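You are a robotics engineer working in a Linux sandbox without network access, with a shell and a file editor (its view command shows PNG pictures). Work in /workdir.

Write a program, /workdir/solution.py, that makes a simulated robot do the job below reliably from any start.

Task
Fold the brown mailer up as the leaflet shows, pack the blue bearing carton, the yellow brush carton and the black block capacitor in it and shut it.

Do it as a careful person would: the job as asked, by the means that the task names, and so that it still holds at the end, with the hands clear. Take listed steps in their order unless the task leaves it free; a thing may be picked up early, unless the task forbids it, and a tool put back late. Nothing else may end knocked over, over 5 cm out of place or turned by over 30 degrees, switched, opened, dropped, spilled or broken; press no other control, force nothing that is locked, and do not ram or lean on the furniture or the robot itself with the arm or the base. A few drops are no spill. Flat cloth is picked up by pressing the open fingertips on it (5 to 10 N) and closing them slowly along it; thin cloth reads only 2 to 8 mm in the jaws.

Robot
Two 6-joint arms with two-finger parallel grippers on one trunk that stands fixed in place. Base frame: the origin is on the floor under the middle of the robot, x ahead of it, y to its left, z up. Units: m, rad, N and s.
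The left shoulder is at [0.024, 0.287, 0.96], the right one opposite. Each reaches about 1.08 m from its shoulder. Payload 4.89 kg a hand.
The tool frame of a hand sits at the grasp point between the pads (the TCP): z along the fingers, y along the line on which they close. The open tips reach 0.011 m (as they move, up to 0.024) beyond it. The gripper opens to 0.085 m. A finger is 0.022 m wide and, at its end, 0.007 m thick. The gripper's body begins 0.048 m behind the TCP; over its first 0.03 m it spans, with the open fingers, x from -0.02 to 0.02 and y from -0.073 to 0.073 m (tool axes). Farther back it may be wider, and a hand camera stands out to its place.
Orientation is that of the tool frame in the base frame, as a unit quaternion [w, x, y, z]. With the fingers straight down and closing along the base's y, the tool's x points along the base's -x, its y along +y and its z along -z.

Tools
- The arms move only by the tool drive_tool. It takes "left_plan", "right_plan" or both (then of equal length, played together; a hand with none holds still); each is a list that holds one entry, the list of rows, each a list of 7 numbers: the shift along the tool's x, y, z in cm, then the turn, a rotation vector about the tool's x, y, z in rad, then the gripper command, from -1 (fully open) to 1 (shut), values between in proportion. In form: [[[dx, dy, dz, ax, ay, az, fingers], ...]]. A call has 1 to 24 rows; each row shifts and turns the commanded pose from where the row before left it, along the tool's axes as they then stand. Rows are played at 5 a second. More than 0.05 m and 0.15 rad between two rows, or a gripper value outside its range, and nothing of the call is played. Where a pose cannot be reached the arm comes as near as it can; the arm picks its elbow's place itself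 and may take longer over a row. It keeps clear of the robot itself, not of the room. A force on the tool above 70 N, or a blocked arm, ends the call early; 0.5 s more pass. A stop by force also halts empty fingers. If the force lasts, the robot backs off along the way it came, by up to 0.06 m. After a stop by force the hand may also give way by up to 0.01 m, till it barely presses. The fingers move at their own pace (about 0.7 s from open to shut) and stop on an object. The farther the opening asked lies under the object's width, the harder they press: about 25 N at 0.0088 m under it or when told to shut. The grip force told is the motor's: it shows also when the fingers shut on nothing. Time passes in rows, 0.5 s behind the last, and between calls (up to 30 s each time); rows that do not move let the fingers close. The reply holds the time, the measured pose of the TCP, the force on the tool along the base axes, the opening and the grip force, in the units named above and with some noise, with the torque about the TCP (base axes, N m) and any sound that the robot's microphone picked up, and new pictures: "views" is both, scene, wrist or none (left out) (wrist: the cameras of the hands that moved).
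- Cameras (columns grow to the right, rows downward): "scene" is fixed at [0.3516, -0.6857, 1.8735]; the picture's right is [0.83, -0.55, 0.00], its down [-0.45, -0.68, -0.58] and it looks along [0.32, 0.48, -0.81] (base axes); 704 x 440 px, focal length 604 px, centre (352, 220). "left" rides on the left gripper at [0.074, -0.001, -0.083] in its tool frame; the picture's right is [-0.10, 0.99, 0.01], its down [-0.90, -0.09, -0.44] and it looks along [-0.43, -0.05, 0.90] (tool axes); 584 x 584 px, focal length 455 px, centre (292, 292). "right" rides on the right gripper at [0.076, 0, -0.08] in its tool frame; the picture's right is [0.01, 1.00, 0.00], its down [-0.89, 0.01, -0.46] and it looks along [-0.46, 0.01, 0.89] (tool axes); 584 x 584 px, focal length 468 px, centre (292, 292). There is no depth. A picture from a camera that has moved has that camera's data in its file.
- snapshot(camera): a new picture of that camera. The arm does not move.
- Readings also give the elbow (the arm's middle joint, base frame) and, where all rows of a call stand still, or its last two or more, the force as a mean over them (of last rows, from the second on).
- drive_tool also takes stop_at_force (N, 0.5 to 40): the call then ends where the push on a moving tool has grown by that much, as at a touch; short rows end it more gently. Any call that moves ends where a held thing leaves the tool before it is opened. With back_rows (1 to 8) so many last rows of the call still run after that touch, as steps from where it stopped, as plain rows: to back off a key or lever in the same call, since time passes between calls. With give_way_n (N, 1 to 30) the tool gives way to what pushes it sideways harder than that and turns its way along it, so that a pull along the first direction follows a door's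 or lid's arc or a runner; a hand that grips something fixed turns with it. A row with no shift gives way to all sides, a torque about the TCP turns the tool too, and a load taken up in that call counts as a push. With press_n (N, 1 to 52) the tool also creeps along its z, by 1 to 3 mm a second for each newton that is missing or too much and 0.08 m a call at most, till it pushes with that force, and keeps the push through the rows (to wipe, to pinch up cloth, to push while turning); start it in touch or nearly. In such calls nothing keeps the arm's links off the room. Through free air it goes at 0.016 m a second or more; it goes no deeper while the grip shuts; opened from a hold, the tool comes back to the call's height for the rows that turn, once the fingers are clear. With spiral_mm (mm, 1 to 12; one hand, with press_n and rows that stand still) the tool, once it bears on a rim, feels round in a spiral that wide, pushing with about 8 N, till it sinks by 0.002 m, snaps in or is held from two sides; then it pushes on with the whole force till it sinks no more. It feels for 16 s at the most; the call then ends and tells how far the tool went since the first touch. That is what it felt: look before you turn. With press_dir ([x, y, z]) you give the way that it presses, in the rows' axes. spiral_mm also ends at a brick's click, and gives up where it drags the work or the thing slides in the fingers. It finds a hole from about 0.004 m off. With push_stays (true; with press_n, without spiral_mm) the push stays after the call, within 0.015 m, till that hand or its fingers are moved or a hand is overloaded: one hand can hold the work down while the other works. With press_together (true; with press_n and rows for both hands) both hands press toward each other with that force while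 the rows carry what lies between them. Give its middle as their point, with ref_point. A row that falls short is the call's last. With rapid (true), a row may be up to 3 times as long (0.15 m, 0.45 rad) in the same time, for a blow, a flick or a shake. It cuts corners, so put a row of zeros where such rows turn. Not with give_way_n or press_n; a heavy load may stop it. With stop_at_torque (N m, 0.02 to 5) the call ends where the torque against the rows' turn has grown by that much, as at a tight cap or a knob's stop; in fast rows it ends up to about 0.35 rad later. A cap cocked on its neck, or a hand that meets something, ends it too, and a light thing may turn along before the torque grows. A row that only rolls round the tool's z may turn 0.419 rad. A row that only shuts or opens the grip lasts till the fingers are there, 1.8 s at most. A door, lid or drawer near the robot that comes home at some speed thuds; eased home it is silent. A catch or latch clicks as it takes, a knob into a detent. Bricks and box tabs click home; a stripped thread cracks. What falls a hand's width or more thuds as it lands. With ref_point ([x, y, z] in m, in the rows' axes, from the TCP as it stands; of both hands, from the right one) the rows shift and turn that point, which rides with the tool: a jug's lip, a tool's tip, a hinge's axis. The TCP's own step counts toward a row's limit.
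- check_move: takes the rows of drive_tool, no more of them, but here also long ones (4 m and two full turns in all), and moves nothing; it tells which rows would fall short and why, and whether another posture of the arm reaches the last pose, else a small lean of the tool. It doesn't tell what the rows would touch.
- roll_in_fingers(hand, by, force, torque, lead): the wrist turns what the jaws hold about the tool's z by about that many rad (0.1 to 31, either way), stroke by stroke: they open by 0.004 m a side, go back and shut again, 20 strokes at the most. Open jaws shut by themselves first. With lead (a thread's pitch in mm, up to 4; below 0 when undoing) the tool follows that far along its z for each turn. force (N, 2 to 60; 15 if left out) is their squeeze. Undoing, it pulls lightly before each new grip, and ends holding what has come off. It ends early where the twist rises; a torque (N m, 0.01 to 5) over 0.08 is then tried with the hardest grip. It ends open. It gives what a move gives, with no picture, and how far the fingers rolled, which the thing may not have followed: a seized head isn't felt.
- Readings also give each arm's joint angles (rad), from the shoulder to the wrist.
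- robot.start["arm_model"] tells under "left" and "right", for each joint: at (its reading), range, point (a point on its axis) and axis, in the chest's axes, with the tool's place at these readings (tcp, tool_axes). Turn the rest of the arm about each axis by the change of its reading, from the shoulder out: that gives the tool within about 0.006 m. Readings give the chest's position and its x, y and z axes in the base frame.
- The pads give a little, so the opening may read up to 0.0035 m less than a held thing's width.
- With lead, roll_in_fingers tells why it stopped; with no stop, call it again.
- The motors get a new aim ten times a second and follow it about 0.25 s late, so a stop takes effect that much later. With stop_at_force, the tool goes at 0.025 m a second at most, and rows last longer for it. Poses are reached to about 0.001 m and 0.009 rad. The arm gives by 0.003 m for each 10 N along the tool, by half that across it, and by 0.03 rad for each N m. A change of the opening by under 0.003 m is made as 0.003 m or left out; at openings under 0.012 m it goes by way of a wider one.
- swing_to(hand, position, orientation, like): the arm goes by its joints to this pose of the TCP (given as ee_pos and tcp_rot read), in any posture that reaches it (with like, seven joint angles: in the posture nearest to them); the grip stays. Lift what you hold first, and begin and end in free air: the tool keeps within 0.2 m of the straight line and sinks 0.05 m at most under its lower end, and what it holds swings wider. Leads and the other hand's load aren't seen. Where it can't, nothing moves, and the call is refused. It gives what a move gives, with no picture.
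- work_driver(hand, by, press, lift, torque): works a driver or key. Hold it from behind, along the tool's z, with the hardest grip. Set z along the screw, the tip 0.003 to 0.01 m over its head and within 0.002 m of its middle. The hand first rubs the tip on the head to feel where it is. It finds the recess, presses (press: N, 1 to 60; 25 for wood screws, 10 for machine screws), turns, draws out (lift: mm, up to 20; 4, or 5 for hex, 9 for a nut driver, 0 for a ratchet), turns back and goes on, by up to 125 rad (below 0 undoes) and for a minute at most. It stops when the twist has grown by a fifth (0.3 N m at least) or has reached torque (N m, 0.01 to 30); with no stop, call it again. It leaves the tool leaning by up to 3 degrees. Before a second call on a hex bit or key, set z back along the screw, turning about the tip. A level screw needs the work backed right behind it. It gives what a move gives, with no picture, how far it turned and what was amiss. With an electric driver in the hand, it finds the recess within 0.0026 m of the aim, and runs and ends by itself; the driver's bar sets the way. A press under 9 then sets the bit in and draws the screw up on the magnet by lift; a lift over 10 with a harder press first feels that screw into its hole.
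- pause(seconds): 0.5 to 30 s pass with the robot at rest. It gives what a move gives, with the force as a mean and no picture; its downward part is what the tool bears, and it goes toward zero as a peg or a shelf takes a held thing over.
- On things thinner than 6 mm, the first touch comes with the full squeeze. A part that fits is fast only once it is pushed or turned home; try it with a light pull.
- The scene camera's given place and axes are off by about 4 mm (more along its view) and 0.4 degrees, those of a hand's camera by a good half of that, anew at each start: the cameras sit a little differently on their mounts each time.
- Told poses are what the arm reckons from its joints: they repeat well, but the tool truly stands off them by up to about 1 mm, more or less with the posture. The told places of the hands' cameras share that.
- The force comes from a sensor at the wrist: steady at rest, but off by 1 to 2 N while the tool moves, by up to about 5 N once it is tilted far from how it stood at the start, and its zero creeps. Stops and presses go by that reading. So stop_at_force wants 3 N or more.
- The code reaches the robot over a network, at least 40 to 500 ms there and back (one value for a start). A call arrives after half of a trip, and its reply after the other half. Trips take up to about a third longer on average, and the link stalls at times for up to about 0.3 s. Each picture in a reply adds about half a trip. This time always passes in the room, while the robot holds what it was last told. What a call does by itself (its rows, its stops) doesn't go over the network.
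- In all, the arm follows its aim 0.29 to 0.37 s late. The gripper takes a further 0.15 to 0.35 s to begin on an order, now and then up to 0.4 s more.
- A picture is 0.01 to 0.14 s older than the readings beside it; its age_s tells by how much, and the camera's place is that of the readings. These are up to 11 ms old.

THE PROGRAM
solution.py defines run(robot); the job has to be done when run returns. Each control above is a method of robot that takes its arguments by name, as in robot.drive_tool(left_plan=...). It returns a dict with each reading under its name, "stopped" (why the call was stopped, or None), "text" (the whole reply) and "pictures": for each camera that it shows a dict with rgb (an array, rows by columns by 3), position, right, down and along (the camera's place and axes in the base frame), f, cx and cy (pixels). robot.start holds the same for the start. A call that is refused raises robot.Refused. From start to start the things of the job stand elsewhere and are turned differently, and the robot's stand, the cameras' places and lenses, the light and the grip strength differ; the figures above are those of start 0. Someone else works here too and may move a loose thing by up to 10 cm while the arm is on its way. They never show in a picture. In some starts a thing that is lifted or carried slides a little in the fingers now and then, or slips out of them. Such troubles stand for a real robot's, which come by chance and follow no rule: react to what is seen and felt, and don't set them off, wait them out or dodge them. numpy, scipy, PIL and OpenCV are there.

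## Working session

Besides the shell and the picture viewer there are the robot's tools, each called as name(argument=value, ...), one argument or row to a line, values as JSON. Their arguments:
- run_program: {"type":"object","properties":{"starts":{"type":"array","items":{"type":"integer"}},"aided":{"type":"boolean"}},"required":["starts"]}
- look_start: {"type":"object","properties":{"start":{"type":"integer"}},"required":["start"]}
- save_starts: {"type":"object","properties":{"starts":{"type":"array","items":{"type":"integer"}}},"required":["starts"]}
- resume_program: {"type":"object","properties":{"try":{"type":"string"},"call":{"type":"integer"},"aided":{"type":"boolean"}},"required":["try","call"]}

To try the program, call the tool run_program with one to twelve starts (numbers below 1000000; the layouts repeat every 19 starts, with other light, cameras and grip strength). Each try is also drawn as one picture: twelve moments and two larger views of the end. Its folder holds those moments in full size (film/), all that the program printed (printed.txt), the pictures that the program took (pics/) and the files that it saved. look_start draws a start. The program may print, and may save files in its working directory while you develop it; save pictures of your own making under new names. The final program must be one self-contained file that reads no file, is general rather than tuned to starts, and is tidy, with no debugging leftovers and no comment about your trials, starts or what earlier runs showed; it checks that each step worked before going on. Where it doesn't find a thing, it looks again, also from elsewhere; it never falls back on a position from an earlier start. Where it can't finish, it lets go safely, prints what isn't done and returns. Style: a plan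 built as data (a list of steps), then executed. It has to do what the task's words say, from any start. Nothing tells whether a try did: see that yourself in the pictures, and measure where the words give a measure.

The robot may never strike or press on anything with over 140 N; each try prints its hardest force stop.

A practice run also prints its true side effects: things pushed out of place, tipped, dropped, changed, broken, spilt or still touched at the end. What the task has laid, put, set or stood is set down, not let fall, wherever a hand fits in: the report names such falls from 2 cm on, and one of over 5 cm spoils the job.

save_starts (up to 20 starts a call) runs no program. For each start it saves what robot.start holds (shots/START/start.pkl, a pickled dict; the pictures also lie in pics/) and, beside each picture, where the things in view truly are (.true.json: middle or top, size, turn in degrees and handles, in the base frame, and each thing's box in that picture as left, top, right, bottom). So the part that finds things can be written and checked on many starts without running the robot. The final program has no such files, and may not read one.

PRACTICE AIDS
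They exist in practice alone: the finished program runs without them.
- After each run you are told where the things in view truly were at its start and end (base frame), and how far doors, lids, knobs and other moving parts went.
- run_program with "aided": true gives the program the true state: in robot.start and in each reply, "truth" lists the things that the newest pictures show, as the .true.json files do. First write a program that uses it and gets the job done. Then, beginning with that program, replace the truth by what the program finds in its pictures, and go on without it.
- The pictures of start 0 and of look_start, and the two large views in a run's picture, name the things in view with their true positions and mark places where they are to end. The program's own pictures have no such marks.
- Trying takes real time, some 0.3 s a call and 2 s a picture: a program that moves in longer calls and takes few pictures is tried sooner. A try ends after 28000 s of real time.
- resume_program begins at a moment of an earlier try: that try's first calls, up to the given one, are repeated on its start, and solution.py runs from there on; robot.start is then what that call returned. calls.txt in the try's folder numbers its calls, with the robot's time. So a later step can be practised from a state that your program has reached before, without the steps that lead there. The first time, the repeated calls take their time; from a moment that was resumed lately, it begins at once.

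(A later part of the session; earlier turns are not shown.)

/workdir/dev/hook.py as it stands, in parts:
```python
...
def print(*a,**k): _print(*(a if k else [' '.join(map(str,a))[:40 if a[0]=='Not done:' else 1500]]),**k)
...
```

```bash
cd /workdir && grep -A50 '^#17' runs/064_start4019/log.txt | cut -c1-200; echo; grep -A18 '^#17' runs/064_start4020/log.txt | cut -c1-200
```

```text
#17 lift the left side flap call 138 t 292.2
    . 139 L[-11.4 142.7 182.4] F[-1.4 -0.7 0. ] w0.0 g23 R[-41.2 -66.9 45.5] F[ 0.1 -0.2 0.2] w2.8 g26
    . 140 L[-73.6 222. 37.2] F[-1.9 -0.5 1.4] w0.0 g23 R[-41.2 -66.9 45.5] F[-0.2 -0.1 0.3] w2.8 g26
    . 141 L[-73.5 222.2 37.2] F[-1.7 0. 0.4] w0.0 g22 R[-13.9 -67.3 76.6] F[ 1.3 -1.7 -0.6] w2.8 g26
    . 142 L[-25.4 222.3 12.1] F[-2.4 -0.7 0.7] w0.0 g22 R[-13.9 -67.3 76.5] F[ 1.2 -1.5 -1.2] w2.8 g26
    . 143 L[-25.8 222.2 12.1] F[-3.8 -0.8 0.4] w0.0 g23 R[-40.7 -66.9 45.5] F[1.8 0.6 1.6] w3.2 g26
    . 144 L[-25.4 100.2 124.9] F[-1.9 0.2 0.7] w0.0 g23 R[-41.4 -67.6 45.3] F[ 0.1 -0.2 2.2] w2.8 g26
    . 145 L[-25.5 100.2 124.9] F[-2. 0.5 0.6] w0.0 g22 R[-41.4 -67.6 45.3] F[ 0.1 -0.3 2. ] w2.8 g26
    . 146 L[-25.2 217.4 35.5] F[-1.5 -0.2 0.7] w0.0 g23 R[-41.4 -67.4 45.3] F[-0.3 0.3 2.4] w2.8 g26
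    . 147 L[-41.6 72.6 103. ] F[-0.3 -0.4 -0.4] w0.0 g24 R[-41.5 -67.5 45.3] F[-0.7 0.9 2.8] w2.8 g26
    . 148 L[-41.4 73.2 82.9] F[-1.2 -0.1 -0.5] w0.0 g23 R[-41.4 -67.5 45.3] F[0. 1. 2.] w2.8 g26
    . 149 L[-41.8 73.3 142.7] F[-0.3 -0.2 -0.7] w0.0 g22 R[-41.4 -67.4 45.3] F[ 0.6 -0.1 1.4] w2.8 g26
    . 150 L[-14.6 146.2 195.6] F[-1.1 -0.8 0.3] w84.8 g0 R[-41.6 -67.6 45.2] F[-0. -0.2 1.6] w2.8 g26
  see 151 moved[-0. -1.  0.] n[271, 189] 1s B=60 LO=14
  CHECK FAILED
    . 153 L[-12.1 145.4 183.2] F[-1.4 -1. 0.2] w0.0 g25 R[-41.5 -66.4 45.3] F[-0.1 1.1 2.1] w2.8 g26
    . 154 L[-72.9 223.1 37. ] F[-1.5 0.2 1.3] w0.0 g25 R[-41.4 -66.5 45.2] F[ 0.2 -0.2 2.2] w2.8 g26
    . 155 L[-72.7 223. 37.1] F[-1.1 0.2 1.4] w0.0 g25 R[-14.2 -65.9 76.2] F[ 0.5 -1.2 -0.7] w2.8 g26
    . 156 L[-25.3 222.6 13. ] F[-1.5 -0.3 0.8] w0.0 g25 R[-14.2 -66. 76.2] F[ 0.4 -1. -0.7] w2.8 g26
    . 157 L[-25.3 222.7 13.2] F[-1.3 -0.2 0.4] w0.0 g24 R[-40.6 -65.8 45.5] F[ 0.6 -0.3 2.8] w2.8 g26
    . 158 L[-25.5 100.1 125.2] F[-2.1 -0.2 0.1] w0.0 g24 R[-40.7 -65.9 45.5] F[0.2 0.2 3.3] w2.8 g26
    . 159 L[-25.5 100.2 125.3] F[-2. 0.1 0.4] w0.0 g25 R[-40.7 -65.9 45.5] F[ 0.4 -0.1 2.7] w2.8 g26
    . 160 L[-24.6 217.8 36.1] F[-2.1 -1.2 1. ] w0.0 g25 R[-40.7 -65.8 45.5] F[0.1 0.2 3.7] w2.8 g26
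    . 161 L[-41.7 73.5 103.6] F[-0.9 -0.5 -0.2] w0.0 g24 R[-40.7 -65.9 45.5] F[-0.2 0.1 4.1] w2.8 g26
    . 162 L[-41.6 73.3 82.4] F[-0.9 0.2 -0.4] w0.0 g25 R[-40.7 -65.9 45.5] F[0.8 0.2 3.4] w2.8 g26
    . 163 L[-41.6 73.4 143.3] F[-0.9 0. -0.4] w0.0 g25 R[-40.8 -66. 45.4] F[0.7 0.2 3. ] w2.8 g26
    . 164 L[-15.1 146.7 195.6] F[-1.1 -0.5 -0.3] w85.2 g0 R[-40.7 -66. 45.4] F[ 0.2 -0.3 3. ] w2.8 g27
  see 165 moved[1.  0.3 0.1] n[275, 174] 1s B=60 LO=15
  CHECK FAILED
    . 167 L[-13.1 144. 182.9] F[-1.3 -0.1 0. ] w0.0 g18 R[-41.9 -66.2 45.4] F[0.4 0.2 3. ] w2.8 g26
    . 168 L[-73. 223.6 37.1] F[-1.6 -0.2 0.8] w0.0 g18 R[-41.9 -66.2 45.4] F[0.3 0.2 3.5] w2.8 g26
    . 169 L[-73. 223.5 37.1] F[-1.4 -0.2 0.8] w0.0 g17 R[-14.3 -66.3 76.3] F[ 1.4 -1.5 -1. ] w2.8 g27
    . 170 L[-24.6 223.5 12.2] F[-1.4 -0.1 0.6] w0.0 g18 R[-14.5 -66.3 76.4] F[ 1. -1.1 -1.3] w2.8 g26
    . 171 L[-24.7 223.5 12.3] F[-1.4 -0.1 0.4] w0.0 g18 R[-41.4 -65.4 45.7] F[1.1 0.9 2.4] w2.8 g26
    . 172 L[-25.2 100.9 125.4] F[-2.8 0.2 0.3] w0.0 g18 R[-41.5 -65.8 45.7] F[0.3 0.6 2.8] w2.8 g26
    . 173 L[-25.1 101. 125.7] F[-2.6 0.6 -0.1] w0.0 g18 R[-41.5 -65.8 45.7] F[-0.2 0.2 2.7] w2.8 g26
    . 174 L[-24.5 218.8 36.4] F[-2.6 -0.9 1.6] w0.0 g18 R[-41.5 -65.8 45.7] F[-0.3 0.4 3.2] w2.8 g26
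    . 175 L[-41.3 73.4 103.3] F[-0.5 -0.2 -0.8] w0.0 g18 R[-41.5 -65.9 45.7] F[-0.7 0.5 3.4] w2.8 g26
    . 176 L[-40.6 74. 83.1] F[-1.2 -0.5 0.2] w0.0 g18 R[-41.5 -65.8 45.6] F[0. 0.1 3.1] w2.8 g26
    . 177 L[-41.1 73.9 142.6] F[-0.5 -0.2 -0.8] w0.0 g18 R[-41.5 -65.9 45.6] F[0.1 0.2 2.6] w2.8 g26
    . 178 L[-14.4 146.9 196.3] F[-0.8 -0.3 0.2] w85.2 g0 R[-41.5 -65.8 45.6] F[-0.1 -1. 3.8] w2.8 g26
  see 179 moved[ 0.3  0.4 -0.1] n[271, 168] 1s B=60 LO=15
  CHECK FAILED
    . 181 L[-15. 145.9 195.7] F[-1.2 -1.1 -0.6] w85.2 g0 R[-41.8 -66.3 44.3] F[0. 0.1 0. ] w12.8 g0
    . 182 L[-15. 145.9 195.7] F[-1.4 -0.9 -0.5] w85.2 g0 R[-42.8 -79.1 133.4] F[ 0.1 0.2 -1. ] w12.8 g0
END 182 396.8

#17 lift the left side flap call 139 t 315.0
    . 140 L[-11.9 142.5 181.6] F[ 0.6 -0.1 -0.2] w0.0 g23 R[-40.6 -67.8 48.1] F[-0.8 -0.4 0.4] w2.7 g23
    . 141 L[-72.8 221.5 36.6] F[ 0.3 -0.8 -0.8] w0.0 g23 R[-40.6 -67.8 48.1] F[-0.6 -0.8 0.4] w2.7 g23
    . 142 L[-72.6 221.5 36.6] F[ 0.7 -0.6 -0.7] w0.0 g23 R[-14.1 -67.2 78.3] F[ 0.4 -0.1 0.5] w2.7 g24
    . 143 L[-24. 221.3 12.4] F[ 0.4 -0.4 -1.1] w0.0 g23 R[-13.9 -67.3 78.2] F[ 0.2 -0. 0.8] w2.7 g23
    . 144 L[-24.5 221.2 12.4] F[-0.8 -0.4 -1.9] w0.0 g23 R[-40.1 -67.9 48. ] F[ 0.4 -1.1 2.2] w3.2 g23
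    . 145 L[-24.5 98.8 124.7] F[ 0.1 0.8 -1.2] w0.0 g22 R[-40.4 -68.3 47.9] F[-0.4 -1.5 2.6] w2.7 g23
    . 146 L[-24.2 98.9 124.7] F[ 0.2 0.4 -1.5] w0.0 g23 R[-40.3 -68.3 47.9] F[-0.7 -1.2 2.4] w2.7 g24
    . 147 L[-24.3 216.4 35.4] F[-0.2 -0.2 -0.3] w0.0 g23 R[-40.1 -68.4 47.9] F[-0.6 -1. 3. ] w3.2 g24
    . 148 L[-41. 71.5 103.3] F[-0.1 0.3 0.6] w0.0 g23 R[-40.4 -68.2 47.9] F[-1.5 0.2 2.6] w2.7 g24
    . 149 L[-40.5 71.8 82.7] F[0.1 0.6 0. ] w0.0 g22 R[-40.4 -68.2 47.9] F[-0.2 -0.9 0.1] w2.7 g23
    . 150 L[-40.3 72. 143. ] F[-0.1 -0.1 -0.1] w0.0 g22 R[-40.4 -68.3 47.9] F[ 0.1 -0.6 -0.4] w2.7 g23
    . 151 L[-13.6 145.2 195. ] F[-0.1 0. -0.3] w85.3 g0 R[-40.5 -68.1 47.9] F[-0.3 -0.5 -0.1] w2.7 g23
  see 152 moved[ 0.1 -0.   0.2] n[233, 219] 1s B=59 LO=36
#18 roll the left side wall in call 153 t 350.0
    . 154 L[ 1.3 276.9 69.5] F[-0.5 0.2 0.9] w62.1 g0 R[-40.8 -67.9 47.9] F[-0.7 -0.2 1. ] w2.7 g24
    . 155 L[ 1.5 137.7 119.6] F[0. 1.1 0.9] w62.1 g0 R[-40.7 -68.1 48. ] F[-0.3 -0.3 0.6] w2.7 g23
    . 156 L[ 1.2 77.4 68.4] F[-0.1 0.5 2.1] w62.1 g0 R[-40.8 -68.1 47.9] F[-0.1 -1. 0.2] w2.7 g24
    . 157 L[ 1.4 78.2 30.6] F[ 0.5 -0.1 2.2] w54.3 g0 R[-40.8 -67.9 47.9] F[-0.6 0. 1.4] w2.7 g24
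```

```bash
cd /workdir && cat dev/p1.py dev/p2.py; cat dev/mont.py; cat dev/lib.py
```

```text
"""Fold a flat mailer into a box, pack three things in it and shut it.

Lengths are in mm and angles in degrees. Places are given in the mailer's frame:
u runs from the middle of its base toward the lid, v to the left and z up from the
table. For a hand, "out" stands for v toward its own side, so that one path serves
both hands. The plan is the list PLAN at the end of the file.
"""
import re
from collections import namedtuple

import cv2
import numpy as np
from numpy.linalg import inv, norm
from scipy.optimize import least_squares
from scipy.spatial.transform import Rotation


class Trouble(Exception):
    """The job cannot go on."""


# ---------------------------------------------------------------- geometry

def sin(angle):
    return np.sin(np.radians(angle))


def cos(angle):
    return np.cos(np.radians(angle))


def bearing(vector):
    return np.degrees(np.arctan2(vector[1], vector[0]))


def shift(x, y, z):
    frame = np.eye(4)
    frame[:3, 3] = x, y, z
    return frame


def turn(x, y, z):
    frame = np.eye(4)
    frame[:3, :3] = cv2.Rodrigues(np.radians([float(x), y, z]))[0]
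    return frame


def turn_about(pivot, rotation):
    return shift(*pivot) @ turn(*rotation) @ shift(*np.negative(pivot))


def standing(x, y, z, yaw):
    return shift(x, y, z) @ turn(0, 0, yaw)


def apply(frame, points):
    return np.asarray(points, float) @ frame[:3, :3].T + frame[:3, 3]


def rotation_between(first, second):
    """Rotation vector (rad) from one frame to another, in the axes of the first."""
    return Rotation.from_matrix(first[:3, :3].T @ second[:3, :3]).as_rotvec()


def distance(first, second):
    return norm(first[:3, 3] - second[:3, 3])


# ---------------------------------------------------------------- the mailer's shape

CARD = 2.8            # thickness
CORE = CARD / 2       # the creases lie this deep in the card
WALL_CREASE = 41.5    # |u| of the front and back walls
SIDE_CREASE = 98.4    # |v| of the side walls
EAR_CREASE = 94.9
WING_CREASE = 86.5
HEIGHT = 71.0         # of the walls, from crease to crease
LID_DEPTH = 79.4
TUCK_DEPTH = 64.0

Panel = namedtuple('Panel', 'parent pivot axis outline')


def cut_pattern():
    """The panels of the flat blank, each with the crease that joins it to its parent."""
    def across(*half):
        return [*half, *((u, -v) for u, v in reversed(half))]

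    def along(*half):
        return [*half, *((-u, v) for u, v in reversed(half))]

    def panel(parent, pivot, axis, outline, side=1):
        return Panel(parent, np.array([pivot[0], side * pivot[1], 0]), side * np.array([*axis, 0]),
                     np.array([(u, side * v, 0) for u, v in outline], float))

    panels = {
        'base': panel(None, (0, 0), (1, 0), across((-41.5, 98.4), (41.5, 98.4))),
        'front': panel('base', (-WALL_CREASE, 0), (0, 1),
                       across((-41.5, 96), (-112.7, 96), (-112.7, 10.5), (-105, 7.4), (-102, 1))),
        'back': panel('base', (WALL_CREASE, 0), (0, -1), across((41.5, 96), (112.6, 96))),
        'lid': panel('back', (112.6, 0), (0, -1), across((112.6, 88), (192, 88))),
        'tuck': panel('lid', (192, 0), (0, -1),
                      across((192, 83), (237, 83), (248, 80), (256, 72), (259, 61))),
    }
    ear = [(44.5, 94.9), (44.5, 129), (48, 132.7), (95, 132.7), (110.3, 108), (111, 94.9)]
    wing = [(115, 86.5), (118.5, 105), (127, 122), (137, 137), (149, 149.7), (159, 149.7), (167, 142),
            (186.5, 86.5)]
    for name, side in (('left', 1), ('right', -1)):
        for part, parent, crease, outline in (
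                ('front ear', 'front', EAR_CREASE, [(-u, v) for u, v in ear]),
                ('back ear', 'back', EAR_CREASE, ear),
                ('outer', 'base', SIDE_CREASE, along((43, 98.4), (43, 170.5))),
                ('rim', f'{name} outer', 169.3, along((39, 169.3), (39, 176))),
                ('inner', f'{name} rim', 176, along((39, 176), (36, 246), (9.5, 246), (9.5, 248.5))),
                ('wing', 'lid', WING_CREASE, wing)):
            panels[f'{name} {part}'] = panel(parent, (0, crease), (1, 0), outline, side)
    return panels


def edge_marks(spacing=4):
    """Points along the edges of all panels: the panel's number, the point and the edge's direction."""
    marks = []
    for number, panel in enumerate(PANELS.values()):
        for start, end in zip(panel.outline, np.roll(panel.outline, -1, 0)):
            length = norm(end - start)
            count = int(length / spacing)
            marks += [(number, start + (end - start) * (i + .5) / count, (end - start) / length)
                      for i in range(count)]
    return map(np.array, zip(*marks))


def lies_on(panel, point):
    return cv2.pointPolygonTest(np.float32(panel.outline[:, :2]), point[:2], True) > -.1


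PANELS = cut_pattern()
MARK_PANEL, MARK_POINT, MARK_DIRECTION = edge_marks()
MARK_TOUCHES = [[name for name, panel in PANELS.items() if lies_on(panel, point)] for point in MARK_POINT]


class Mailer(namedtuple('Mailer', 'frame folds')):
    """Where the mailer stands and how far each of its creases is folded."""

    def folded(self, folds):
        return Mailer(self.frame, {**self.folds, **folds})

    def moved(self, u, v, z, yaw):
        return Mailer(self.frame @ standing(u, v, z, yaw), self.folds)

    def panel_frames(self):
        frames = {None: self.frame @ shift(0, 0, CORE)}
        for name, panel in PANELS.items():
            frames[name] = frames[panel.parent] @ turn_about(panel.pivot, panel.axis * self.folds[name])
        return np.array([frames[name] for name in PANELS])


FLAT = dict.fromkeys(PANELS, 0.)


def on_panels(frames, panels, points):
    """Base-frame places of points that are given on the flat blank."""
    return np.einsum('nij,nj->ni', frames[panels, :3, :3], points) + frames[panels, :3, 3]


# ---------------------------------------------------------------- seeing the mailer

Outline = namedtuple('Outline', 'panel point pixel normal')


class Camera:
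    """What has been learnt about one camera."""

    def __init__(self, name):
        self.name = name
        self.correction = np.zeros(6)
        self.doubt = np.array([2.5, 2.5, 3.5, .25, .25, .25]) * (1.7 if name == 'scene' else 1)
        self.card = np.array([.18, -.3])    # tints, as log(red / green) and log(blue / green)
        self.table = np.array([-.18, -.2])


class View:
    """One picture, with the means to relate it to places in the room."""

    def __init__(self, camera, picture, in_the_way=()):
        self.camera = camera
        self.raw = np.asarray(picture['rgb'], np.float32)
        self.colour = cv2.GaussianBlur(self.raw, (0, 0), 1) + 2
        self.tint = np.log(self.colour[..., ::2] / self.colour[..., 1:2])
        self.shape = self.raw.shape[:2]
        self.focal = picture['f']
        self.centre = np.array([picture['cx'], picture['cy']]) - .5
        self.told = shift(*1000 * np.asarray(picture['position']))
        self.told[:3, :3] = np.transpose([picture[axis] for axis in ('right', 'down', 'along')])
        hidden = np.zeros(self.shape, np.uint8)
        for corners in in_the_way:
            cv2.fillConvexPoly(hidden, cv2.convexHull(np.int32(self.pixels(corners))), 1)
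        self.hidden = hidden > 0

    @property
    def frame(self):
        return self.told @ shift(*self.camera.correction[:3]) @ turn(*self.camera.correction[3:])

    def pixels(self, places):
        seen = apply(inv(self.frame), places)
        return self.centre + self.focal * seen[..., :2] / np.maximum(seen[..., 2:], 20)

    def grain(self, places):
        """The length that one pixel covers at these places."""
        return np.maximum(apply(inv(self.frame), places)[..., 2], 20) / self.focal

    def shows(self, pixels, margin=0):
        return ((pixels >= margin) & (pixels <= np.subtract(self.shape[::-1], 1 + margin))).all(-1)


def sample(image, pixels):
    """Image values at a two-dimensional array of pixels."""
    if not pixels.size:
        return np.zeros(pixels.shape[:2] + image.shape[2:], image.dtype)
    return cv2.remap(image, pixels.astype(np.float32), None, cv2.INTER_LINEAR,
                     borderMode=cv2.BORDER_REPLICATE)


def coverage(view, frames):
    """The pixels that the mailer covers."""
    mask = np.zeros(view.shape, np.uint8)
    for frame, panel in zip(frames, PANELS.values()):
        for face in (-CORE, 0, CORE):
            corners = view.pixels(apply(frame, panel.outline + (0, 0, face)))
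            cv2.fillPoly(mask, [np.int32(corners * 8)], 1, shift=3)
    return mask


def outline_of(view, mailer):
    """The marks that lie on the mailer's silhouette, with their outward normals in the picture."""
    frames = mailer.panel_frames()

    def pixels(points):
        return view.pixels(on_panels(frames, MARK_PANEL, points))

    middle = pixels(MARK_POINT)
    across = (pixels(MARK_POINT + MARK_DIRECTION) - middle)[:, ::-1] * (1, -1)
    across /= norm(across, axis=1, keepdims=True) + 1e-9
    thickness = pixels(MARK_POINT + (0, 0, 1)) - middle
    mask = coverage(view, frames)
    parts = []
    for normal in (across, -across):
        point = MARK_POINT + np.sign((thickness * normal).sum(1))[:, None] * (0, 0, CORE)
        pixel = pixels(point)
        covered = sample(mask, pixel[:, None] + np.array([[-3], [2], [5]]) * normal[:, None])
        keep = (covered == (1, 0, 0)).all(1) & view.shows(pixel, 6)
        parts.append((MARK_PANEL[keep], point[keep], pixel[keep], normal[keep]))
    return Outline(*map(np.concatenate, zip(*parts)))


def card_on_table(inside, outside):
    """How much a pair of tints looks like card, lit or shaded, beside the table top; from 0 to 1."""
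    redder, bluer = np.moveaxis(inside - outside, -1, 0)
    return np.clip((redder - .12) / .14, 0, 1) * np.clip((.2 - bluer) / .12, 0, 1)


def find_edges(view, outline, span):
    """Move each point of the outline onto the card's edge within span pixels, or leave it out."""
    offsets = np.arange(-span - 3, span + 4)
    across = outline.pixel[:, None] + offsets[:, None] * outline.normal[:, None]
    tint, colour = sample(view.tint, across), sample(view.colour, across)
    redness = colour[..., 0] - colour[..., 1] * np.exp((view.camera.card + view.camera.table)[0] / 2)
    slope = redness[:, 2:-4] - redness[:, 4:-2]
    likeness = card_on_table(tint[:, :-6], tint[:, 6:]) * view.shows(across[:, 3:-3], 3)
    rows, best = np.arange(len(slope)), 1 + (slope * likeness)[:, 1:-1].argmax(1)
    before, peak, after = (slope[rows, best + i] for i in (-1, 0, 1))
    keep = (likeness[rows, best] > .5) & (peak >= np.maximum(before, after))
    offset = best - span + (after - before) / (4 * peak - 2 * before - 2 * after + 1e-6)
    found = outline._replace(pixel=outline.pixel + offset[:, None] * outline.normal)
    return Outline(*(part[keep] for part in found))


def misfit(view, frames, edges):
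    """How far the edges lie from the model, in units of what can be expected of the picture."""
    places = on_panels(frames, edges.panel, edges.point)
    return ((view.pixels(places) - edges.pixel) * edges.normal).sum(1) / np.hypot(.5, .5 / view.grain(places))


def flanks(view, mailer, apart):
    """Places just inside and just outside the silhouette."""
    outline = outline_of(view, mailer)
    places = on_panels(mailer.panel_frames(), outline.panel, outline.point)
    outward = apart * outline.normal @ view.frame[:3, :2].T
    return np.array([places - outward, places + outward])


def search(views, mailer, reach, swing, step):
    """The best of a grid of places and turns around the mailer's present one."""
    line = np.arange(-reach, reach + 1, step)
    grid = np.array([(x, y, 0) for x in line for y in line if np.hypot(x, y) <= reach], np.float32)
    yaws = np.linspace(-swing, swing, 2 * round(swing / step * 2.5) + 1)
    score = np.zeros((len(yaws), len(grid)))
    for view in views:
        for row, yaw in zip(score, yaws):
            places = flanks(view, mailer.moved(0, 0, 0, yaw), step * .8)[:, ::4]
            inside, outside = view.pixels(grid[:, None] + places[:, None])
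            likeness = card_on_table(sample(view.tint, inside), sample(view.tint, outside))
            row += (likeness * view.shows(inside) * view.shows(outside)).sum(1)
    best_yaw, best_place = np.unravel_index(score.argmax(), score.shape)
    return Mailer(shift(*grid[best_place]) @ mailer.frame @ turn(0, 0, yaws[best_yaw]), mailer.folds)


def refine(views, mailer, loose=(), height_doubt=1e-3, calibrate=False):
    """Fit the mailer's place and its loose folds, and if asked the cameras too, to the edges seen."""
    cameras = list({view.camera.name: view.camera for view in views}.values()) if calibrate else []

    def changed(x):
        for camera, correction in zip(cameras, x[4 + len(loose):].reshape(-1, 6)):
            camera.correction = correction * camera.doubt
        folds = {name: mailer.folds[name] + 3 * more for name, more in zip(loose, x[4:])}
        return mailer.moved(*x[:4] * (6, 6, height_doubt, 3)).folded(folds)

    def residuals(x):
        frames = changed(x).panel_frames()
        off = np.concatenate([misfit(view, frames, found) for view, found in zip(views, edges)])
        return np.concatenate([.4 * np.sign(off) * np.sqrt(slack * np.log1p(off ** 2 / slack)), x])

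    x = np.concatenate([np.zeros(4 + len(loose)), *(camera.correction / camera.doubt for camera in cameras)])
    for span, slack in ((12, 25), (6, 6), (3, 2)):
        now = changed(x)
        edges = [find_edges(view, outline_of(view, now), 2 + int(span / view.grain(now.frame[:3, 3])))
                 for view in views]
        x = least_squares(residuals, x, method='lm', xtol=1e-4, ftol=1e-4).x
    return changed(x)


def agreement(views, mailer):
    """The number of points of the mailer's outline at which the pictures show its edge."""
    frames = mailer.panel_frames()
    return sum(int((abs(misfit(view, frames, find_edges(view, outline_of(view, mailer), 5))) < 2.5).sum())
               for view in views)


def learn_tints(view, mailer):
    """Take the tints of card and table, as this camera shows them, from beside the mailer's edges."""
    edges = find_edges(view, outline_of(view, mailer), 8)
    if len(edges.pixel) > 20:
        tints = sample(view.tint, edges.pixel[:, None] + np.array([[-6], [6]]) * edges.normal[:, None])
        view.camera.card, view.camera.table = np.median(tints, 0)


def unobscured(view, frames, places):
    """Which of these places no panel hides from the camera."""
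    clear = np.ones(len(places), bool)
    for frame, panel in zip(inv(frames), PANELS.values()):
        eye, ends = apply(frame, view.frame[:3, 3]), apply(frame, places)
        for i in np.flatnonzero(clear & (ends[:, 2] * np.sign(eye[2]) < -CARD)):
            clear[i] = not lies_on(panel, eye + (ends[i] - eye) * eye[2] / (eye[2] - ends[i, 2]))
    return clear


def edge_evidence(view, frames, marks):
    """How far the picture shows edges of any kind at these marks; those without one count against it."""
    places, ahead = (on_panels(frames, MARK_PANEL[marks], MARK_POINT[marks] + step * MARK_DIRECTION[marks])
                     for step in (0, 1))
    pixels = view.pixels(places)
    across = (view.pixels(ahead) - pixels)[:, ::-1] * (1, -1)
    length = norm(across, axis=1) + 1e-9
    line = pixels[:, None] + np.arange(-3, 4)[:, None] * (across.T / length).T[:, None]
    profile = np.log(sample(view.colour, line) + 10)
    contrast = norm(profile[:, 2:] - profile[:, :-2], axis=-1).max(1)
    seen = view.shows(pixels) & ~sample(np.uint8(view.hidden), line).any(1) & unobscured(view, frames, places)
    return (length * (np.minimum(contrast / .2, 1) - .6))[seen].sum()


def scan_fold(views, mailer, name):
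    """The mailer with one crease at the angle at which the pictures show the edges of the panels it moves."""
    moved = []
    for part, panel in PANELS.items():
        moved += [part] if part == name or panel.parent in moved else []
    sharp = [len(parts) == 1 or mailer.folds[parts[-1]] > 45 for parts in MARK_TOUCHES]
    marks = np.isin(list(PANELS), moved)[MARK_PANEL] & sharp
    angles = np.arange(-6, 121, 1.5)
    scores = np.zeros(len(angles))
    for view in views:
        card, table = (norm(view.tint - tint, axis=-1) < .12 for tint in (view.camera.card, view.camera.table))
        worth_covering = (card - 2. * table) / 60
        for i, angle in enumerate(angles):
            frames = mailer.folded({name: angle}).panel_frames()
            scores[i] += edge_evidence(view, frames, marks) + worth_covering[coverage(view, frames) > 0].sum()
    return mailer.folded({name: angles[np.convolve(scores, (1, 2, 1), 'same').argmax()]})


def track(views, mailer, measure=(), held=False):
    """The mailer as these pictures show it, starting from what was known of it."""
    loose = sorted({'back', 'lid', 'tuck', *measure}) if mailer.folds['back'] else ()
    near = refine(views, mailer, loose)
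    far = refine(views, search(views, mailer, *((24, 10) if held else (120, 30)), 6), loose)
    mailer = far if agreement(views, far) > 1.25 * agreement(views, near) else near
    for name in measure:
        mailer = scan_fold(views, mailer, name)
    return mailer
import sys,glob,numpy as np,cv2,os
# usage: mont.py run pattern cols height [first last]
run=sorted(glob.glob('/workdir/runs/'+sys.argv[1]+'*'))[-1]
fs=[f for f in sorted(glob.glob(run+'/pics/*'+sys.argv[2]+'*.png')) if not os.path.basename(f).startswith('000')]
cols=int(sys.argv[3]);H=int(sys.argv[4])
if len(sys.argv)>5: fs=eval('fs['+sys.argv[5]+']')
ims=[]
for f in fs:
    im=cv2.imread(f)
    if 'scene' not in f: im=im[::-1,::-1]
    else:
        c=[int(a) for a in os.environ.get('CROP','190,70,280').split(',')];im=im[c[1]:c[1]+c[2],c[0]:c[0]+c[2]]
    im=cv2.resize(im,(H,H),interpolation=cv2.INTER_CUBIC if H>im.shape[0] else cv2.INTER_AREA)
    im=(255*(im/255.)**float(os.environ.get('G',.7))).astype(np.uint8)
    cv2.putText(im,os.path.basename(f)[:-4],(3,14),0,.5,(0,255,255));ims.append(im)
while len(ims)%cols: ims.append(ims[0]*0)
cv2.imwrite('/tmp/a.png',np.vstack([np.hstack(ims[i:i+cols]) for i in range(0,len(ims),cols)]))
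print(run,len(fs))
import json,pickle,glob,sys,os
exec(''.join(open(f).read() for f in sorted(glob.glob('/workdir/dev/p[1-9].py'))))
np.set_printoptions(precision=2,suppress=True,linewidth=200)
STARTS=list(range(19))+list(range(1000,1019))
def shot(s):
    th={}
    for c in('left','right','scene'):
        for t in json.load(open(f'/workdir/shots/{s}/pics/000_{c}.true.json'))['things']: th[t['name']]=t
    m=th['brown mailer']
    return pickle.load(open(f'/workdir/shots/{s}/start.pkl','rb')),th,Mailer(standing(m['centre'][0]*1000,m['centre'][1]*1000,(sum(m['foot_top_z'])+m['centre'][2])*1000/3-1.4,m['yaw']+90),FLAT)
def loadpic(p):
    d=json.load(open(p+'.json'));d['rgb']=cv2.imread(p+'.png')[...,::-1].copy();return d
def show(ims,cols,H=None):
    ims=[cv2.resize(i,(H,H),interpolation=cv2.INTER_AREA) if H else i for i in ims]
    while len(ims)%cols: ims.append(ims[0]*0)
    cv2.imwrite('/tmp/a.png',np.vstack([np.hstack(ims[i:i+cols]) for i in range(0,len(ims),cols)]))
def bgr(v): return np.ascontiguousarray((255*(v.raw[...,::-1]/255)**.7).astype(np.uint8))
def recs(pat,kind=None):
    for d in sorted(glob.glob('/workdir/runs/'+pat)):
        if not os.path.exists(d+'/rec.pkl'): continue
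        for r in pickle.load(open(d+'/rec.pkl','rb'))['rec']:
            if kind in(None,r['kind']) and r['pics'][0].count('_')==2: r['dir']=d;r['id']=os.path.basename(d).replace('_start','/')+':'+r['pics'][0][:3];yield r
def views_of(r):
    cams={k:Camera(k) for k in r['cams']}
    for k,c in r['cams'].items(): vars(cams[k]).update(c)
    fs=[f[:-4] for f in sorted(glob.glob(r['dir']+'/pics/*.png')) if '/000_' not in f]
    return [View(cams[p.split('_')[1]],loadpic(fs[int(p.split('_')[2])]),c) for p,c in zip(r['pics'],r['corners'])]
def draw(v,m,wire=False):
    im=bgr(v);o=outline_of(v,m);e=find_edges(v,o,5)
    if wire:
        for f,pn in zip(m.panel_frames(),PANELS.values()): cv2.polylines(im,[np.int32(v.pixels(apply(f,pn.outline)))],True,(255,255,0),1)
    for p in o.pixel: cv2.circle(im,np.int32(p.round()),1,(0,0,255),-1)
    for p in e.pixel: cv2.circle(im,np.int32(p.round()),1,(255,0,0),-1)
    return im
def picview(d,n,cam='right'):
    "view of snapshot with index n of run dir d (no finger mask)"
    d=glob.glob('/workdir/runs/'+d)[0];st=pickle.load(open(d+'/rec.pkl','rb'))['states'];st=st[max(st)];c=Camera(cam);vars(c).update(st['cams'][cam])
    return View(c,loadpic([f for f in sorted(glob.glob(d+'/pics/*.png')) if '/000_' not in f][n][:-4])),st
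def masked(v,c,t=''):
    im=bgr(v);cs,_=cv2.findContours(np.uint8(colour_mask(v,c)),cv2.RETR_LIST,cv2.CHAIN_APPROX_NONE);cv2.drawContours(im,cs,-1,(0,0,255),1);cv2.putText(im,f'{t} {c}',(5,25),0,.8,(255,255,255),2);return im
```

```bash
cd /workdir && ls runs/064_start4019/pics | grep png | tail -8; ls runs/064_start4023/pics | grep png | tail -4; python3 -c "
import cv2,glob,numpy as np
f=sorted(glob.glob('runs/064_start4019/pics/*.png'))[-6:-4]+sorted(glob.glob('runs/064_start4023/pics/*.png'))[-2:]
ims=[cv2.imread(x) for x in f]
ims=[cv2.resize(i,(int(i.shape[1]*500/i.shape[0]),500)) for i in ims]
cv2.imwrite('/tmp/a.png',np.vstack([np.hstack(ims[:2]),np.hstack(ims[2:])]));print(f)"
```

```text
160_scene.png
161_left.png
175_scene.png
176_left.png
190_scene.png
191_left.png
205_scene.png
206_left.png
129_scene.png
130_right.png
146_scene.png
147_right.png
['runs/064_start4019/pics/175_scene.png', 'runs/064_start4019/pics/176_left.png', 'runs/064_start4023/pics/146_scene.png', 'runs/064_start4023/pics/147_right.png']
```

View /tmp/a.png

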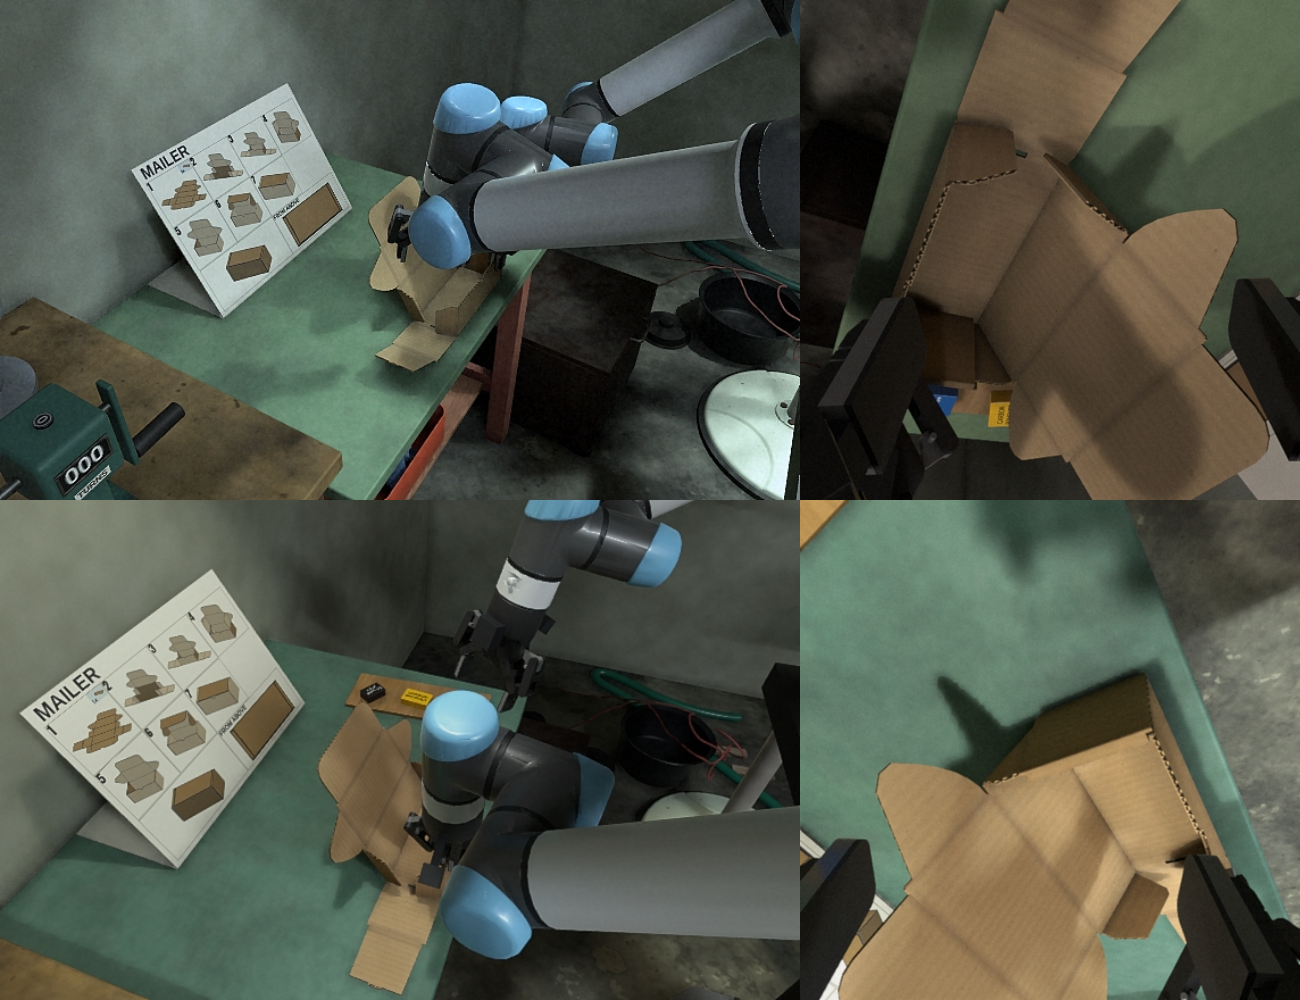

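```bash
cd /workdir && grep -v '^    \.' runs/064_start4012/log.txt | cut -c1-220; grep -A30 '^#4' runs/064_start4012/log.txt | cut -c1-200; cat dev/fake2.py; cat dev/ik.py
```

```text
#0 bring the elbows forward call 0 t 0.0
#1 find the flat mailer call 84 t 86.9
#2 feel the height of the table call 87 t 86.9
  ! 90 ['stopped in row 18 (left hand): the force on the tool changed by as much as was asked; the commanded pose now l']
#3 survey the table call 91 t 99.9
  see 097 moved[-0.9 -0.6 -0.1] n[336, 257, 169] 1s B=0
  at [704.8 180.1 724. ] (array([ 603.6, -108.8,  724. ]), np.float64(5.0)) [-4.6  1.   2.7  0.4 -0.1  0.3] [-0.9 -2.3 -5.2 -0.3 -0.  -0.1] [ 0.4 -1.7  1.7 -0.  -0.1  0.3] None
#4 slide the front wall over the edge call 99 t 106.5
  see 101 moved[ 0.   0.2 -0.1] n[173, 152, 159] 1s B=0
  see 109 moved[10.5 -0.2  5.8] n[193, 243] 1s B=0
#5 grip the front wall call 110 t 122.4
#6 fold up the back wall call 113 t 135.2
  see 117 moved[-1.2 -0.7  0.4] n[259, 181] 0s B=0
  ! 122 ['right hand out of reach, approached as far as the arm can: row 17 (row 17: joint 3 at its end (1 is at the sho']
END 126 165.6
#4 slide the front wall over the edge call 99 t 106.5
    . 100 L[ 7.8 15.6 91.5] F[ 0.2 -0.3 0.5] w70.3 g0 R[ 7.5 -160.2 92.9] F[-0.4 0.1 0.2] w0.0 g26
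  see 101 moved[ 0.   0.2 -0.1] n[173, 152, 159] 1s B=0
    . 104 L[ 8. 15.5 9.5] F[ 0.7 -0.6 0.4] w70.3 g0 R[ 7.5 -158.8 9.7] F[ 0.2 -0.4 0.6] w0.0 g26
    . 105 L[ 7.5 15.4 4.4] F[-0.6 0.6 11.5] w71.7 g3 R[ 6.9 -159.5 5.5] F[-1.9 -0.5 13.2] w0.0 g23
    . 106 L[ 7.5 15.6 4. ] F[ 0.8 -0.6 10.5] w72.1 g4 R[ 8.9 -159.9 5.9] F[ 6.6 -0.4 11.4] w0.0 g22
    . 107 L[ 7.6 15.6 3.9] F[ 0.3 -0.4 10.7] w72.1 g4 R[ 5.7 -160.4 19.3] F[ 0.1 -0.1 -0.6] w0.0 g25
    . 108 L[ 7.6 15.6 4. ] F[ 0.7 -0.2 10.4] w72.1 g4 R[ -16.1 -144.8 195.4] F[ 1.5 -0.1 0.3] w85.1 g0
  see 109 moved[10.5 -0.2  5.8] n[193, 243] 1s B=0
#5 grip the front wall call 110 t 122.4
    . 111 L[-1.2 16.1 4. ] F[ 0.3 -1. 10.4] w72.1 g3 R[-117.4 -66.5 36.5] F[-1.2 -2.3 -0.6] w80.5 g0
    . 112 L[-1.3 16. 3.9] F[ 0.6 -0.6 10.9] w72.1 g4 R[-84.1 -66.2 21. ] F[-1.1 -2.1 -0.6] w80.5 g0
    . 113 L[-1.1 16.1 3.9] F[ 0.4 -0.6 11.4] w72.1 g3 R[-82.3 -65.6 20.8] F[ 2.8 -0.8 -0.9] w3.2 g28
#6 fold up the back wall call 113 t 135.2
    . 114 L[-1.1 16.2 31.1] F[-0.1 -0.3 0.2] w75.9 g0 R[-83.2 -66. 21.5] F[-0.6 -2. 1.4] w3.2 g28
    . 115 L[111. 131.2 169.4] F[ 0.3 -0.6 0.4] w83.3 g0 R[-83.4 -65.9 21.3] F[-1.2 -2.2 1.2] w3.2 g28
    . 116 L[110.5 131.2 168.9] F[ 0.5 -0.3 0.3] w83.3 g0 R[-83.6 -66.5 21.9] F[ 0.2 -1.6 1.2] w3.2 g28
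  see 117 moved[-1.2 -0.7  0.4] n[259, 181] 0s B=0
    . 119 L[221.4 44.9 10.9] F[ 0.1 -0.8 -0.4] w0.0 g26 R[-83.2 -65. 22. ] F[-1.5 -1.7 1. ] w3.2 g28
    . 120 L[221.2 44.9 6.3] F[-1.4 -0.7 15.2] w0.0 g23 R[-83.2 -65. 22. ] F[ 0.2 -0.8 0.4] w3.2 g28
    . 121 L[223.3 45.8 6.2] F[ 4.6 -0.1 13.9] w0.0 g22 R[ -1.4 -65.5 124.4] F[-4.3 -0.6 2.7] w2.8 g28
    . 122 L[223.2 45.8 6.2] F[ 4.2 -0.4 14.4] w0.0 g23 R[103.8 -65.3 116.7] F[ 5.5 7.7 12.5] w3.2 g29
  ! 122 ['right hand out of reach, approached as far as the arm can: row 17 (row 17: joint 3 at its end (1 is at the sho']
    . 123 L[223. 45.4 7.5] F[ 0.1 -1.8 2.7] w10.1 g0 R[104.4 -65.9 116.2] F[ 4.9 4.7 12.8] w3.2 g28
    . 124 L[208.4 76. 82.2] F[ 0.4 -0.4 -0.3] w10.1 g0 R[105.1 -66.3 115.7] F[ 4.2 2.4 11.2] w3.2 g28
    . 125 L[208.6 75.9 81.9] F[ 0.3 -0.5 -0.6] w10.1 g0 R[105.5 -65.1 110.1] F[2.1 0.4 1.1] w13.6 g2
    . 126 L[208.7 75.9 81.8] F[ 0.7 -0.3 -0.3] w10.1 g0 R[151.6 -77.5 186.6] F[ 1.7 -0.6 -0.4] w13.3 g0
END 126 165.6
# dry run of the parts for reach and arm clearance; prints only problems
exec(open('/workdir/dev/lib.py').read())
sys.path.insert(0,'/workdir/dev');import kin,model as M
class Fake:
    Refused=KeyError
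    def __init__(s,n): s.start,s.th,s.m0=shot(n);s.th={**shot(n+1007 if n<12 else n+988)[1],**s.th};s.st=dict(s.start,text='',stopped=None);s.tab=kin.TAB[n];s.clear()
    def clear(s): s.m=dict(slack=9,sine=9,gap=9,ly=-9,elb=9,low=9,near={})
    def drive_tool(s,left_plan=None,right_plan=None,**k):
        for i in range(len((left_plan or right_plan)[0])):
            B={}
            for h,pl in(('left',left_plan),('right',right_plan)):
                p=np.array(s.st[h+'_ee_pos']);R=Rotation.from_quat(np.roll(s.st[h+'_tcp_rot'],-1)).as_matrix()
                if pl:
                    r=np.array(pl[0][i]);assert norm(r[:3])<=5 and norm(r[3:6])<=.15;p=p+R@r[:3]/100;R=R@Rotation.from_rotvec(r[3:6]).as_matrix()
                    s.st[h+'_ee_pos']=p;s.st[h+'_tcp_rot']=np.roll(Rotation.from_matrix(R).as_quat(),1);s.st[h+'_width']=(1-r[6])*.0425+.003
                a=kin.arm(h,p,R);B[h]=kin.balls(h,p,R,min(85,s.st[h+'_width']*1000))
                s.m['slack']=min(s.m['slack'],a[0]);os.environ.get('V') and a[0]<.012 and print(h,p*1000,a[0]);s.m['sine']=min(s.m['sine'],a[1]);s.m['low']=min(s.m['low'],a[2][2][0][0]-.195+max(0,abs(a[2][2][0][1])-.25))
                if h=='right': s.m['elb']=min(s.m['elb'],a[2][0][0][0])
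            s.m['gap']=min(s.m['gap'],kin.gap(B['left'],B['right']))
            b=B['left'];b=b[(b[:,2]-b[:,3]<1.08)&(b[:,0]+b[:,3]>(s.tab[0]-s.tab[2]*np.tan(np.radians(s.tab[1]))-80)/1000)]
            if len(b): s.m['ly']=max(s.m['ly'],(b[:,1]+b[:,3]-s.tab[2]/1000-.12*(b[:,2]-b[:,3]>.89)).max())
        return dict(s.st)
    def pause(s,seconds): return dict(s.st)
NS=eval(os.environ.get('NS','[i for i in range(19) if i not in(3,9)]'));logs=[]
Job.view=lambda *a:None;locate=lambda *a,**k:None;agreement=lambda *a:999;learn_tints=lambda *a:None
refine=track=lambda v,m,*a,**k:m;search=lambda *a:f.m0;offset_in_jaws=lambda *a:0;colour_of=lambda *a:None;fit_block=lambda v,s,c:find_thing(v,c);find_blocks=lambda v,c,fl,*a:[Block(fl@shift(0,dict(yellow=52,black=-52,blue=0)[c],0),1,1,1)]
find_table_edge=lambda *a:standing(f.tab[0],0,f.m0.frame[2,3],f.tab[1]);find_board_edge=lambda *a:f.tab[3]-100*sin(f.tab[1])
def find_thing(v,c,*a):
    t=[t for n,t in f.th.items() if n.startswith(c) and 'size' in t][0];sz=np.array(t['size'])*1000
    return Block(standing(*np.array(t['centre'])*1000-(0,0,8),t['yaw']+90*(sz[0]<sz[1])),sz[:2].max(),sz[:2].min(),1)
if os.path.exists('/workdir/dev/fake_extra.py'): exec(open('/workdir/dev/fake_extra.py').read())
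for n in NS:
    f=Fake(n);job=Job(f);logs.append([])
    for st in PLAN:
        st.action(job,*st.arguments);logs[-1].append(f.m);f.clear()
        if st.action is feel_table: job.mailer=f.m0
for i,st in enumerate(PLAN):
    o=''
    for k in('slack','sine','gap','ly','elb','low'):
        v=np.array([l[i][k] for l in logs]);j=v.argmax() if k=='ly' else v.argmin();o+=f' {k} {v[j]*1000:.0f}@{NS[j]}' if (v[j]>-.02 if k=='ly' else v[j]<dict(slack=.03,sine=.5,gap=.03,elb=.02,low=.02)[k]) else ''
    if o: print(i,st.text,o)
exec(open('/workdir/dev/p1.py').read())
DOWN=np.diag([-1.,1,-1,1]);MIR=np.diag([1.,-1,1,1])
LO=np.array([-170,-95,2,-66,-170,-175.]);HI=np.array([170,112,164,273,170,175.])
def chain(q,side=-1):
    "frames: shoulder, upper root, elbow(upper), elbow(fore), J4, J5, W, tcp"
    a=shift(60,-420,960)@turn(0,0,q[0]);b=a@shift(0,138,0)@turn(0,q[1],0);c=b@shift(0,0,425);d=c@shift(0,-131,0)@turn(0,q[2],0)
    e=d@shift(0,0,392);f=e@shift(0,127,0)@turn(0,-q[3],0);g=f@shift(100,0,0)@turn(90-q[4],0,0);h=g@shift(0,0,-242)@turn(0,0,-q[5])@DOWN
    return [x if side<0 else MIR@x@MIR for x in(a,b,c,d,e,f,g,h)]
def fk(q,side=-1): return chain(q,side)[-1]
def ik(T,side=-1,sh=1,wr=1):
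    "returns q (deg) and reach slack (mm)"
    T=T if side<0 else MIR@T@MIR
    W=apply(T,(0,0,-242))-(60,-420,960);r=norm(W[:2]);off=np.degrees(np.arcsin(min(1,134/r)))
    q1=bearing(W)-off if sh>0 else bearing(W)+off-180
    q1=(q1+180)%360-180
    A=turn(0,0,-q1);W=apply(A,W);M=(A@T@DOWN)[:3,:3];up=M[:,2]
    s6=wr*np.hypot(up[0],up[2]);q6=np.degrees(np.arctan2(s6,-up[1]));phi=np.degrees(np.arctan2(wr*up[0],wr*up[2]))
    N=(turn(0,phi,0)@turn(90-q6,0,0))[:3,:3].T@M;q7=-bearing(N[:2,0])
    x,z=W[0]-100*cos(phi),W[2]+100*sin(phi);D=np.hypot(x,z)
    q4=np.degrees(np.arccos(np.clip((D*D-425**2-392**2)/(2*425*392),-1,1)))
    q2=np.degrees(np.arctan2(x,z)-np.arctan2(392*sin(q4),425+392*cos(q4)))
    q5=(q2+q4-phi+76.5)%360-76.5
    return np.array([q1,q2,q4,q5,q6,q7]),817-D
def ok(q): return (np.minimum(q-LO,HI-q)).min()
if __name__=='__main__':
    np.set_printoptions(precision=1,suppress=True,linewidth=200)
    q=np.degrees([0.264,0.298,1.55,1.85,1.573,0.265]);print(fk(q,1),ik(fk(q,1),1))
    for q in([-150,-90,20,100,80,30],[-120,-80,30,-20,-70,100]):
        print(ik(fk(q),-1,-1,np.sign(q[4])))
    for pitch in(30,45,60):
      for yaw in(-90,-110,-130):
        print(pitch,yaw,*[ik(shift(x,y,1380)@turn(0,0,yaw)@turn(0,-pitch,0)@DOWN@shift(0,0,-24),1) for x,y in((180,-330),(-20,-480))])
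```

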